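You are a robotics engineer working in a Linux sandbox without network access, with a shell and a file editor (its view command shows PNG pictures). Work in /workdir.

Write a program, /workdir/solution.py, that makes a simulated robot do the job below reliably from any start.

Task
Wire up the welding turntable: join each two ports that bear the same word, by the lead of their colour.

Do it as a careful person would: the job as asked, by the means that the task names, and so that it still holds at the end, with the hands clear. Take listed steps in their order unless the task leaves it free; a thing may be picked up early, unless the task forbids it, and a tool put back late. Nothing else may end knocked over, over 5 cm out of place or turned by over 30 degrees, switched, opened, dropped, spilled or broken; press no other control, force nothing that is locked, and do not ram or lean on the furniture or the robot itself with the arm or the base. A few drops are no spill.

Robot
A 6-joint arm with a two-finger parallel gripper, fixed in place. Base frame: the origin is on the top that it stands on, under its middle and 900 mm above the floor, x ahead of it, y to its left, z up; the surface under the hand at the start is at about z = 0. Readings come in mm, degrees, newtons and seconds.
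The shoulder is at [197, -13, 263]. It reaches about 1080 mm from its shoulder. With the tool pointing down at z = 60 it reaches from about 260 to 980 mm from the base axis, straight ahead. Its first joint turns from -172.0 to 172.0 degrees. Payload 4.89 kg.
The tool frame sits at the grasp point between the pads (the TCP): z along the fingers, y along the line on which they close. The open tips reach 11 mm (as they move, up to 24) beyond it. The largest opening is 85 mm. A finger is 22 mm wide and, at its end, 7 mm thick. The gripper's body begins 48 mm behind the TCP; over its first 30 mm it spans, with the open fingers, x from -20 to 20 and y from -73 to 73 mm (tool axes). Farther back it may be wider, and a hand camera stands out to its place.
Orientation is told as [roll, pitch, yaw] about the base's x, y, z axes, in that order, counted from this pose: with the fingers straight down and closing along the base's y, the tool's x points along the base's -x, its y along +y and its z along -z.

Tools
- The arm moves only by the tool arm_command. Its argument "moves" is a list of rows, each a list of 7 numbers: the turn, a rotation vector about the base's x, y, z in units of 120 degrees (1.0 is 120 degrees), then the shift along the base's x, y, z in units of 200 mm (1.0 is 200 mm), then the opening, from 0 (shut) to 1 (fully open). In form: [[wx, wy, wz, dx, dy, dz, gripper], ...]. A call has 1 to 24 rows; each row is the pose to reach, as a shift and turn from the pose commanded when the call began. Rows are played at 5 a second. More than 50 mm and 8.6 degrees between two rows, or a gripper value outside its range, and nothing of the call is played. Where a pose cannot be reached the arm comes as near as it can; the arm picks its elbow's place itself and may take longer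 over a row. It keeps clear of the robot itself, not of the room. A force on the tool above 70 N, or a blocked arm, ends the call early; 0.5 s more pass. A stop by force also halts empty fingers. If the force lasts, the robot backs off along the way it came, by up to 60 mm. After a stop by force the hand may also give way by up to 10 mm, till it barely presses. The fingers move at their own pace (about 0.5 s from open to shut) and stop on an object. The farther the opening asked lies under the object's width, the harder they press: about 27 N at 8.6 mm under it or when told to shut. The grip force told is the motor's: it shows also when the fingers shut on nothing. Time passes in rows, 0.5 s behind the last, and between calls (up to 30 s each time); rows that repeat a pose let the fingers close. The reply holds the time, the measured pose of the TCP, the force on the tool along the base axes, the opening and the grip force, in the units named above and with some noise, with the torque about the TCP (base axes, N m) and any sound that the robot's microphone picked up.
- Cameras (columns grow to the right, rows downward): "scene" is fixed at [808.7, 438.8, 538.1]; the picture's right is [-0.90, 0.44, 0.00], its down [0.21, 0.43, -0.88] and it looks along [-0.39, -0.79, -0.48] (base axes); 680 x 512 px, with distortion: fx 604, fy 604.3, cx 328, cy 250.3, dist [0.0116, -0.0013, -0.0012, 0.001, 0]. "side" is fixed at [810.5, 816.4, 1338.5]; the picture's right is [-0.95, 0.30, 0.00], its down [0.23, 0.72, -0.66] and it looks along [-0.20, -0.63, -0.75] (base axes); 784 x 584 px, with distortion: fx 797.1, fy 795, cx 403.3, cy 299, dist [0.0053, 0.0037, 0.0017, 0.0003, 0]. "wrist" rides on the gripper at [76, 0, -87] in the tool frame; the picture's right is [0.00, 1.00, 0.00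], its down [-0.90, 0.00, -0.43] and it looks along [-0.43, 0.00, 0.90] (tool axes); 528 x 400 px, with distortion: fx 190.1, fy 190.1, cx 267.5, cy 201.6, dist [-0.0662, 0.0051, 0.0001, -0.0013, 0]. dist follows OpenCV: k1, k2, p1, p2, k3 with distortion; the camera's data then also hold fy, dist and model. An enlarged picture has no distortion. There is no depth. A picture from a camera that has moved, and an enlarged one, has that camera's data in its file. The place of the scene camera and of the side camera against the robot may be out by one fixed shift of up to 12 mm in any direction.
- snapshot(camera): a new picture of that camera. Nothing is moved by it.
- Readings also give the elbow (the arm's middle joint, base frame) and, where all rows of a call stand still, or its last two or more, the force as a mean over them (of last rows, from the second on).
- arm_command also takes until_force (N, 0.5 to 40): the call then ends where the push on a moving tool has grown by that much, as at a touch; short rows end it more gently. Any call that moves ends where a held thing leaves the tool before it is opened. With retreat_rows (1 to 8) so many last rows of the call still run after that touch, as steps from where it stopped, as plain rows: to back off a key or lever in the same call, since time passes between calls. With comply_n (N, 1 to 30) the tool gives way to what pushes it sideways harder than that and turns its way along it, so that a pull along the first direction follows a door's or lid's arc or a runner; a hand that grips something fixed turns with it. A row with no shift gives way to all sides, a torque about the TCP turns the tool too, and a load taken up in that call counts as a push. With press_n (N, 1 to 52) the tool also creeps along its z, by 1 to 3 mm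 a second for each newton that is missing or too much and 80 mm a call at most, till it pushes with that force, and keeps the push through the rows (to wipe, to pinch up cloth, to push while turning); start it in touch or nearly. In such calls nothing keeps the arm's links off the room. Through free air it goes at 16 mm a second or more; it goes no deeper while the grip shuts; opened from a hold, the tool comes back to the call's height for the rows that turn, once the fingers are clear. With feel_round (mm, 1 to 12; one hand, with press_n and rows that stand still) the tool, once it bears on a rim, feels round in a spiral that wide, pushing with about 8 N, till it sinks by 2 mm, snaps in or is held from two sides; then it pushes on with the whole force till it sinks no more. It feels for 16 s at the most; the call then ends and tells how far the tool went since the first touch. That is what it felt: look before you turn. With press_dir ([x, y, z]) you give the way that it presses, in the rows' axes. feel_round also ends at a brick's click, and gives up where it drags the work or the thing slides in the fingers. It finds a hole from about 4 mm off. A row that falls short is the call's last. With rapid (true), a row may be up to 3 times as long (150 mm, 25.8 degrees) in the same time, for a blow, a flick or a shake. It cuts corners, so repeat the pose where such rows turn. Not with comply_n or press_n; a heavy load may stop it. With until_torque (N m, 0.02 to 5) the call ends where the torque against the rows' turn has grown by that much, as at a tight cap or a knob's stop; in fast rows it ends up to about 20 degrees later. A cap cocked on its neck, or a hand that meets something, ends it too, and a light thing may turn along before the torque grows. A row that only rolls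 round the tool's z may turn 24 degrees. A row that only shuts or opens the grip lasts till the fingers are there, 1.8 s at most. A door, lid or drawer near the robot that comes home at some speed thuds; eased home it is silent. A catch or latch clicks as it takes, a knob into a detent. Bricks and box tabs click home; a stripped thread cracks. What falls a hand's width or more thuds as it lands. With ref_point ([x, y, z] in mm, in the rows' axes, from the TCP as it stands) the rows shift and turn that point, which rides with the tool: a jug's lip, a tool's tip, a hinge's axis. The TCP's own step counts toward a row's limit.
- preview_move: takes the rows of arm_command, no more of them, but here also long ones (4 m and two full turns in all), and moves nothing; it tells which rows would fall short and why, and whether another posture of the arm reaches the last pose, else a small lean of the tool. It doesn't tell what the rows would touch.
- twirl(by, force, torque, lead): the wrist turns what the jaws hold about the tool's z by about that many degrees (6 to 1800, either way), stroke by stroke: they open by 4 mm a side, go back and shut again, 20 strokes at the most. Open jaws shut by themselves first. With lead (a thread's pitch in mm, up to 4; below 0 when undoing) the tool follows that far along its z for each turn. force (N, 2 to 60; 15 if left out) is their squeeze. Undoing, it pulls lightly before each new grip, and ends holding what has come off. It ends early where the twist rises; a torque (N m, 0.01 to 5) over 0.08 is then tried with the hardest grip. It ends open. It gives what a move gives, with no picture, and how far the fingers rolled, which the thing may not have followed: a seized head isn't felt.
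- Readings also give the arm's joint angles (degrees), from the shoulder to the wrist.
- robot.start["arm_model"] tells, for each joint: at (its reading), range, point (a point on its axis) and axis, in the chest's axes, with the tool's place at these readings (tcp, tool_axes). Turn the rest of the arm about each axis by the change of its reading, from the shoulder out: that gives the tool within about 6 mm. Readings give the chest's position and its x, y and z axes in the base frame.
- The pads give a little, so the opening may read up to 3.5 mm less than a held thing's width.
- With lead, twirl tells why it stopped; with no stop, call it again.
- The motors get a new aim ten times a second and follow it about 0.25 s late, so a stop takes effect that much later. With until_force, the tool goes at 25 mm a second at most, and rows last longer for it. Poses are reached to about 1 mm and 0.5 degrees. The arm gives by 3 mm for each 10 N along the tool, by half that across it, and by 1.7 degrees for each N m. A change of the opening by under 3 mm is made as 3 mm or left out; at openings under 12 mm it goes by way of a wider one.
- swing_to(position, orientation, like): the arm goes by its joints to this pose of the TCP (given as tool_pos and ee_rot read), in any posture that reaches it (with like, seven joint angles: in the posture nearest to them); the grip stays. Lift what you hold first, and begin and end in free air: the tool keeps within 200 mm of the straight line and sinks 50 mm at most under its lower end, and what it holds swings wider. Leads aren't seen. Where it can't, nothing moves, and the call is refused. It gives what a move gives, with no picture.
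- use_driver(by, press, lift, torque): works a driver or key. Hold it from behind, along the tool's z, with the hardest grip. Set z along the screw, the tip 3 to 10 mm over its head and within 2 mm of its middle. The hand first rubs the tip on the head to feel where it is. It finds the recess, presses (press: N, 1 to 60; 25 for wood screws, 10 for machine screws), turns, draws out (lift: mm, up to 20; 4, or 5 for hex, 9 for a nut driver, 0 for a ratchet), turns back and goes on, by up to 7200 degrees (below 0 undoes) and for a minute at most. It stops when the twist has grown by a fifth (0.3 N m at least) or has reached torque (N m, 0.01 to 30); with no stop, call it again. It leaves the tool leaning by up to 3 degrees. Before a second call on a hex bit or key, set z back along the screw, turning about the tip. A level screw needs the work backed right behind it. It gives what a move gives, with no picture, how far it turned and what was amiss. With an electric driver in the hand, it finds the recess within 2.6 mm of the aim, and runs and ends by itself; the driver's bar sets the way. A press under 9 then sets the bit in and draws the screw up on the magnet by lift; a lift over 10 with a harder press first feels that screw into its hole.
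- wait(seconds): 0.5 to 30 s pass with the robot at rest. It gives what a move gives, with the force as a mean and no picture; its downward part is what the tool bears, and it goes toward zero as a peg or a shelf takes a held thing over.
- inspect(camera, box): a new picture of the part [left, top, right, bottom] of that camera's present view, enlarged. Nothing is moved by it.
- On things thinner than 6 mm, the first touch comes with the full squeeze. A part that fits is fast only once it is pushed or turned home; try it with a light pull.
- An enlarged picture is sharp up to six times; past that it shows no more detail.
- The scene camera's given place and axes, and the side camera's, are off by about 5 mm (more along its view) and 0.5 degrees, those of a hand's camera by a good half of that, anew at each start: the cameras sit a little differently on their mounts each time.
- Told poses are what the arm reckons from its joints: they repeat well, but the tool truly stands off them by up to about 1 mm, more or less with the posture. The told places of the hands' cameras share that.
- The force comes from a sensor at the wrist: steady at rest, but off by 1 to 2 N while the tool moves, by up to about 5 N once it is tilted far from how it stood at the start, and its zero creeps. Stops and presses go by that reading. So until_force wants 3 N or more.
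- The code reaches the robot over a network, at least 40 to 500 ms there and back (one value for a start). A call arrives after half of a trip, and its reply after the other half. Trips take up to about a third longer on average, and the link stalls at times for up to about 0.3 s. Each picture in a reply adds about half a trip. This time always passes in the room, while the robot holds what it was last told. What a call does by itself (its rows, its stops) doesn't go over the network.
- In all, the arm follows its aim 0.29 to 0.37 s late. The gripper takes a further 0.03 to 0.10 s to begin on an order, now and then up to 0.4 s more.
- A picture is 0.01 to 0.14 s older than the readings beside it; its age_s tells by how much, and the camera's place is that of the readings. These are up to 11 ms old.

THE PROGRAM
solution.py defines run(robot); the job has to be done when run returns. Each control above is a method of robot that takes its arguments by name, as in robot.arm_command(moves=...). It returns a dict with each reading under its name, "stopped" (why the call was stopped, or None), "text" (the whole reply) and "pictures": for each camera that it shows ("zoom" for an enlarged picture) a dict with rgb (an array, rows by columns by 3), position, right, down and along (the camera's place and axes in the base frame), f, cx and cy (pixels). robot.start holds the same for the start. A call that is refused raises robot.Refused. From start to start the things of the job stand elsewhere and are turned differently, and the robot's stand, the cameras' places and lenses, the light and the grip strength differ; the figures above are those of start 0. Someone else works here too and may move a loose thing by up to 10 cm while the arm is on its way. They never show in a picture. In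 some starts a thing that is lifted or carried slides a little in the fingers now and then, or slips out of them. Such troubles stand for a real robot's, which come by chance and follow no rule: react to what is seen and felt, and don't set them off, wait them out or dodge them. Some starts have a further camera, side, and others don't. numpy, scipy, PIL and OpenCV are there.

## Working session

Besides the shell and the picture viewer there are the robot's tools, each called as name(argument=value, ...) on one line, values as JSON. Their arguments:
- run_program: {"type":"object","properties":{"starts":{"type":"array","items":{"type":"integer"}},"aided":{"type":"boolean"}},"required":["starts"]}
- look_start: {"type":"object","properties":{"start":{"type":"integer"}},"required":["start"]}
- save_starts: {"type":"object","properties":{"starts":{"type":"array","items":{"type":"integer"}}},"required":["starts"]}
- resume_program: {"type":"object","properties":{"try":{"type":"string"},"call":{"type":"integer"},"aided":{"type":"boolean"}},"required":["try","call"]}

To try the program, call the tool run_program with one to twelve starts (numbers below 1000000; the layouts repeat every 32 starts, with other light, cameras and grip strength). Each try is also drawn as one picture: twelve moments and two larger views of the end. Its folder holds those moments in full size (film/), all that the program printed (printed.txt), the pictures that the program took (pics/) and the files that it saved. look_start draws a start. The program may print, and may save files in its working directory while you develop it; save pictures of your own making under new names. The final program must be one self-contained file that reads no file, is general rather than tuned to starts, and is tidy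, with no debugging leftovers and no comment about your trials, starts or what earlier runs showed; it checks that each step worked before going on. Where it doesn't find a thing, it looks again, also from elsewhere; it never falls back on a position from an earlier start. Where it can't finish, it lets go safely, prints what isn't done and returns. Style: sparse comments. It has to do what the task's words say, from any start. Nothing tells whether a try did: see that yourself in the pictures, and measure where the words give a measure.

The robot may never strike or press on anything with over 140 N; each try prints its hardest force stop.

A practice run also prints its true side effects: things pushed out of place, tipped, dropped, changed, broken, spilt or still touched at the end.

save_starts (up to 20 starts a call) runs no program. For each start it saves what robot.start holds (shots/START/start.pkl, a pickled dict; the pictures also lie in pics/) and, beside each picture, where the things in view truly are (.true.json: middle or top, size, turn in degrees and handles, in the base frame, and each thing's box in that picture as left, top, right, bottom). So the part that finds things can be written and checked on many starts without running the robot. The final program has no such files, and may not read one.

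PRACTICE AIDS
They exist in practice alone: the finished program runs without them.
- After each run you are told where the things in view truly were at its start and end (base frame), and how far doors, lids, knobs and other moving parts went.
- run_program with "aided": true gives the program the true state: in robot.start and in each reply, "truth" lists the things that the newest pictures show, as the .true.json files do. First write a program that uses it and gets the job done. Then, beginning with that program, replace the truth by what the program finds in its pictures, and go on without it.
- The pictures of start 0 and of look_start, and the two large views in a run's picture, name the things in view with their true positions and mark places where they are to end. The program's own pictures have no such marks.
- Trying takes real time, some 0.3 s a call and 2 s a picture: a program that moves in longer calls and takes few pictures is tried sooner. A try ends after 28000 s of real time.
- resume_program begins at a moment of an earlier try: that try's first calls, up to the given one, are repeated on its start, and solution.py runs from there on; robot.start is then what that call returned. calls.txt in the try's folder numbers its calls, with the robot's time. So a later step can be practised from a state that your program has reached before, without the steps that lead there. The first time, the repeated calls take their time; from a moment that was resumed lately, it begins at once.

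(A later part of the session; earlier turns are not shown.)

View /workdir/runs/042_start2071/film.png

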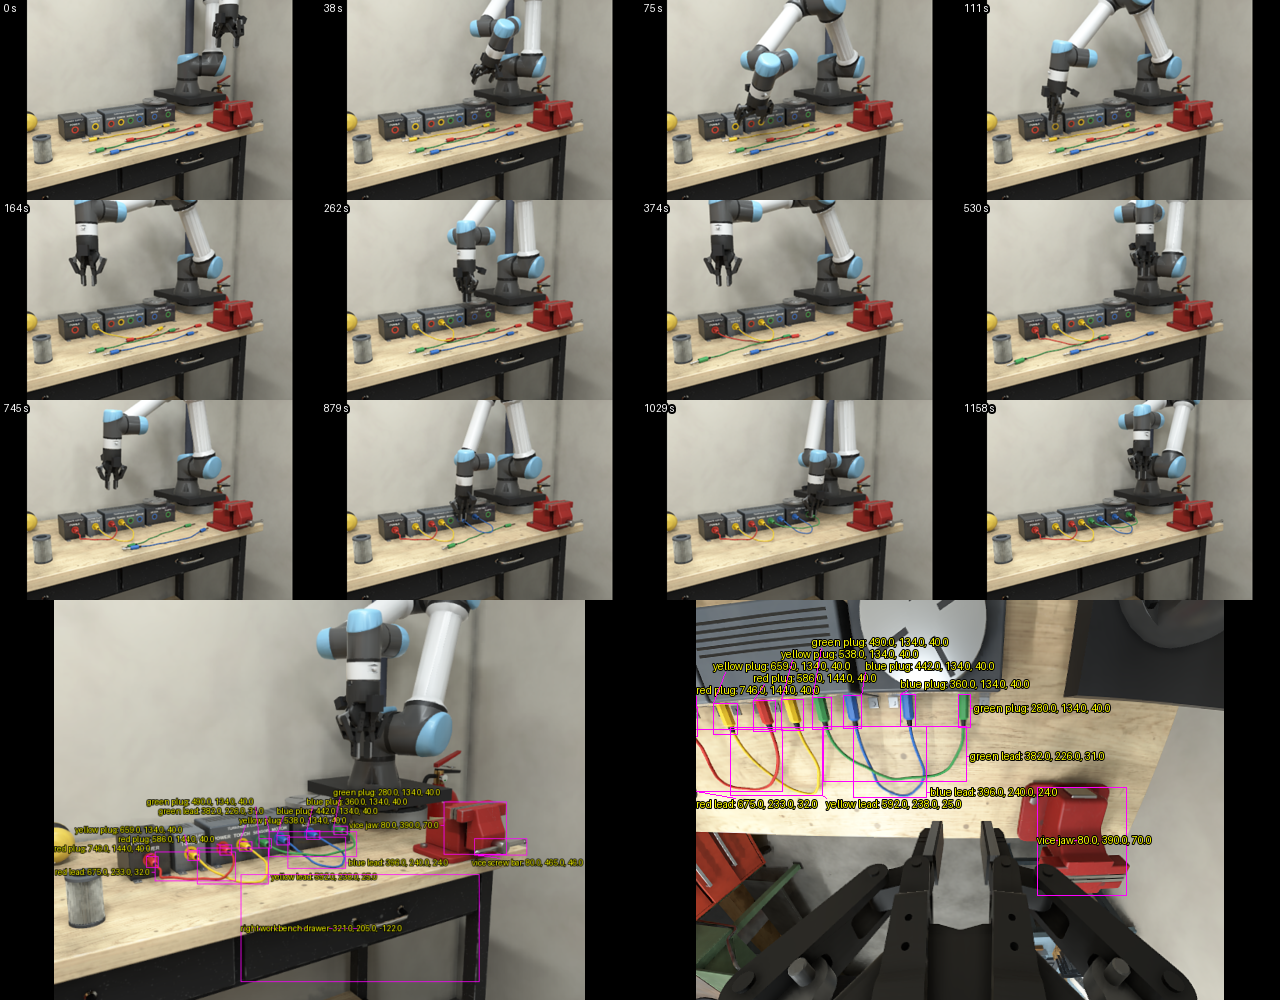

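```bash
cd /workdir; cmp solution.py runs/042_start2071/solution.py && echo same; cp solution.py final_v2.py; echo "printed:"; cat runs/04[12]_start*/printed.txt | sort | uniq -c; grep -n "open(\|pickle\|import" solution.py; grep -il "thud\|held thing" runs/04[12]_start*/calls.txt; head -3 runs/042_start2071/calls.txt; for s in runs/039_start* runs/040_start*; do grep -c "thud\|held thing l\|hooked" $s/trace.txt; done | sort | uniq -c
```

```text
same
printed:
7:from dataclasses import dataclass, replace
8:from functools import cache
9:from itertools import product
11:import cv2
12:import numpy as np
13:from numpy.linalg import inv, norm
14:from scipy.optimize import least_squares
15:from scipy.spatial.transform import Rotation
16:from scipy.stats import siegelslopes
1 5.2 s arm_command
2 6.8 s arm_command
3 7.2 s snapshot
     20 0
```

```bash
cd /workdir && cmp solution.py final_v2.py && echo identical && python3 -m py_compile solution.py && wc -l solution.py && grep -nE "open\(|DEBUG|trace|pickle|truth|imwrite|np\.load|np\.save" solution.py | head
```

```text
identical
1611 solution.py
```

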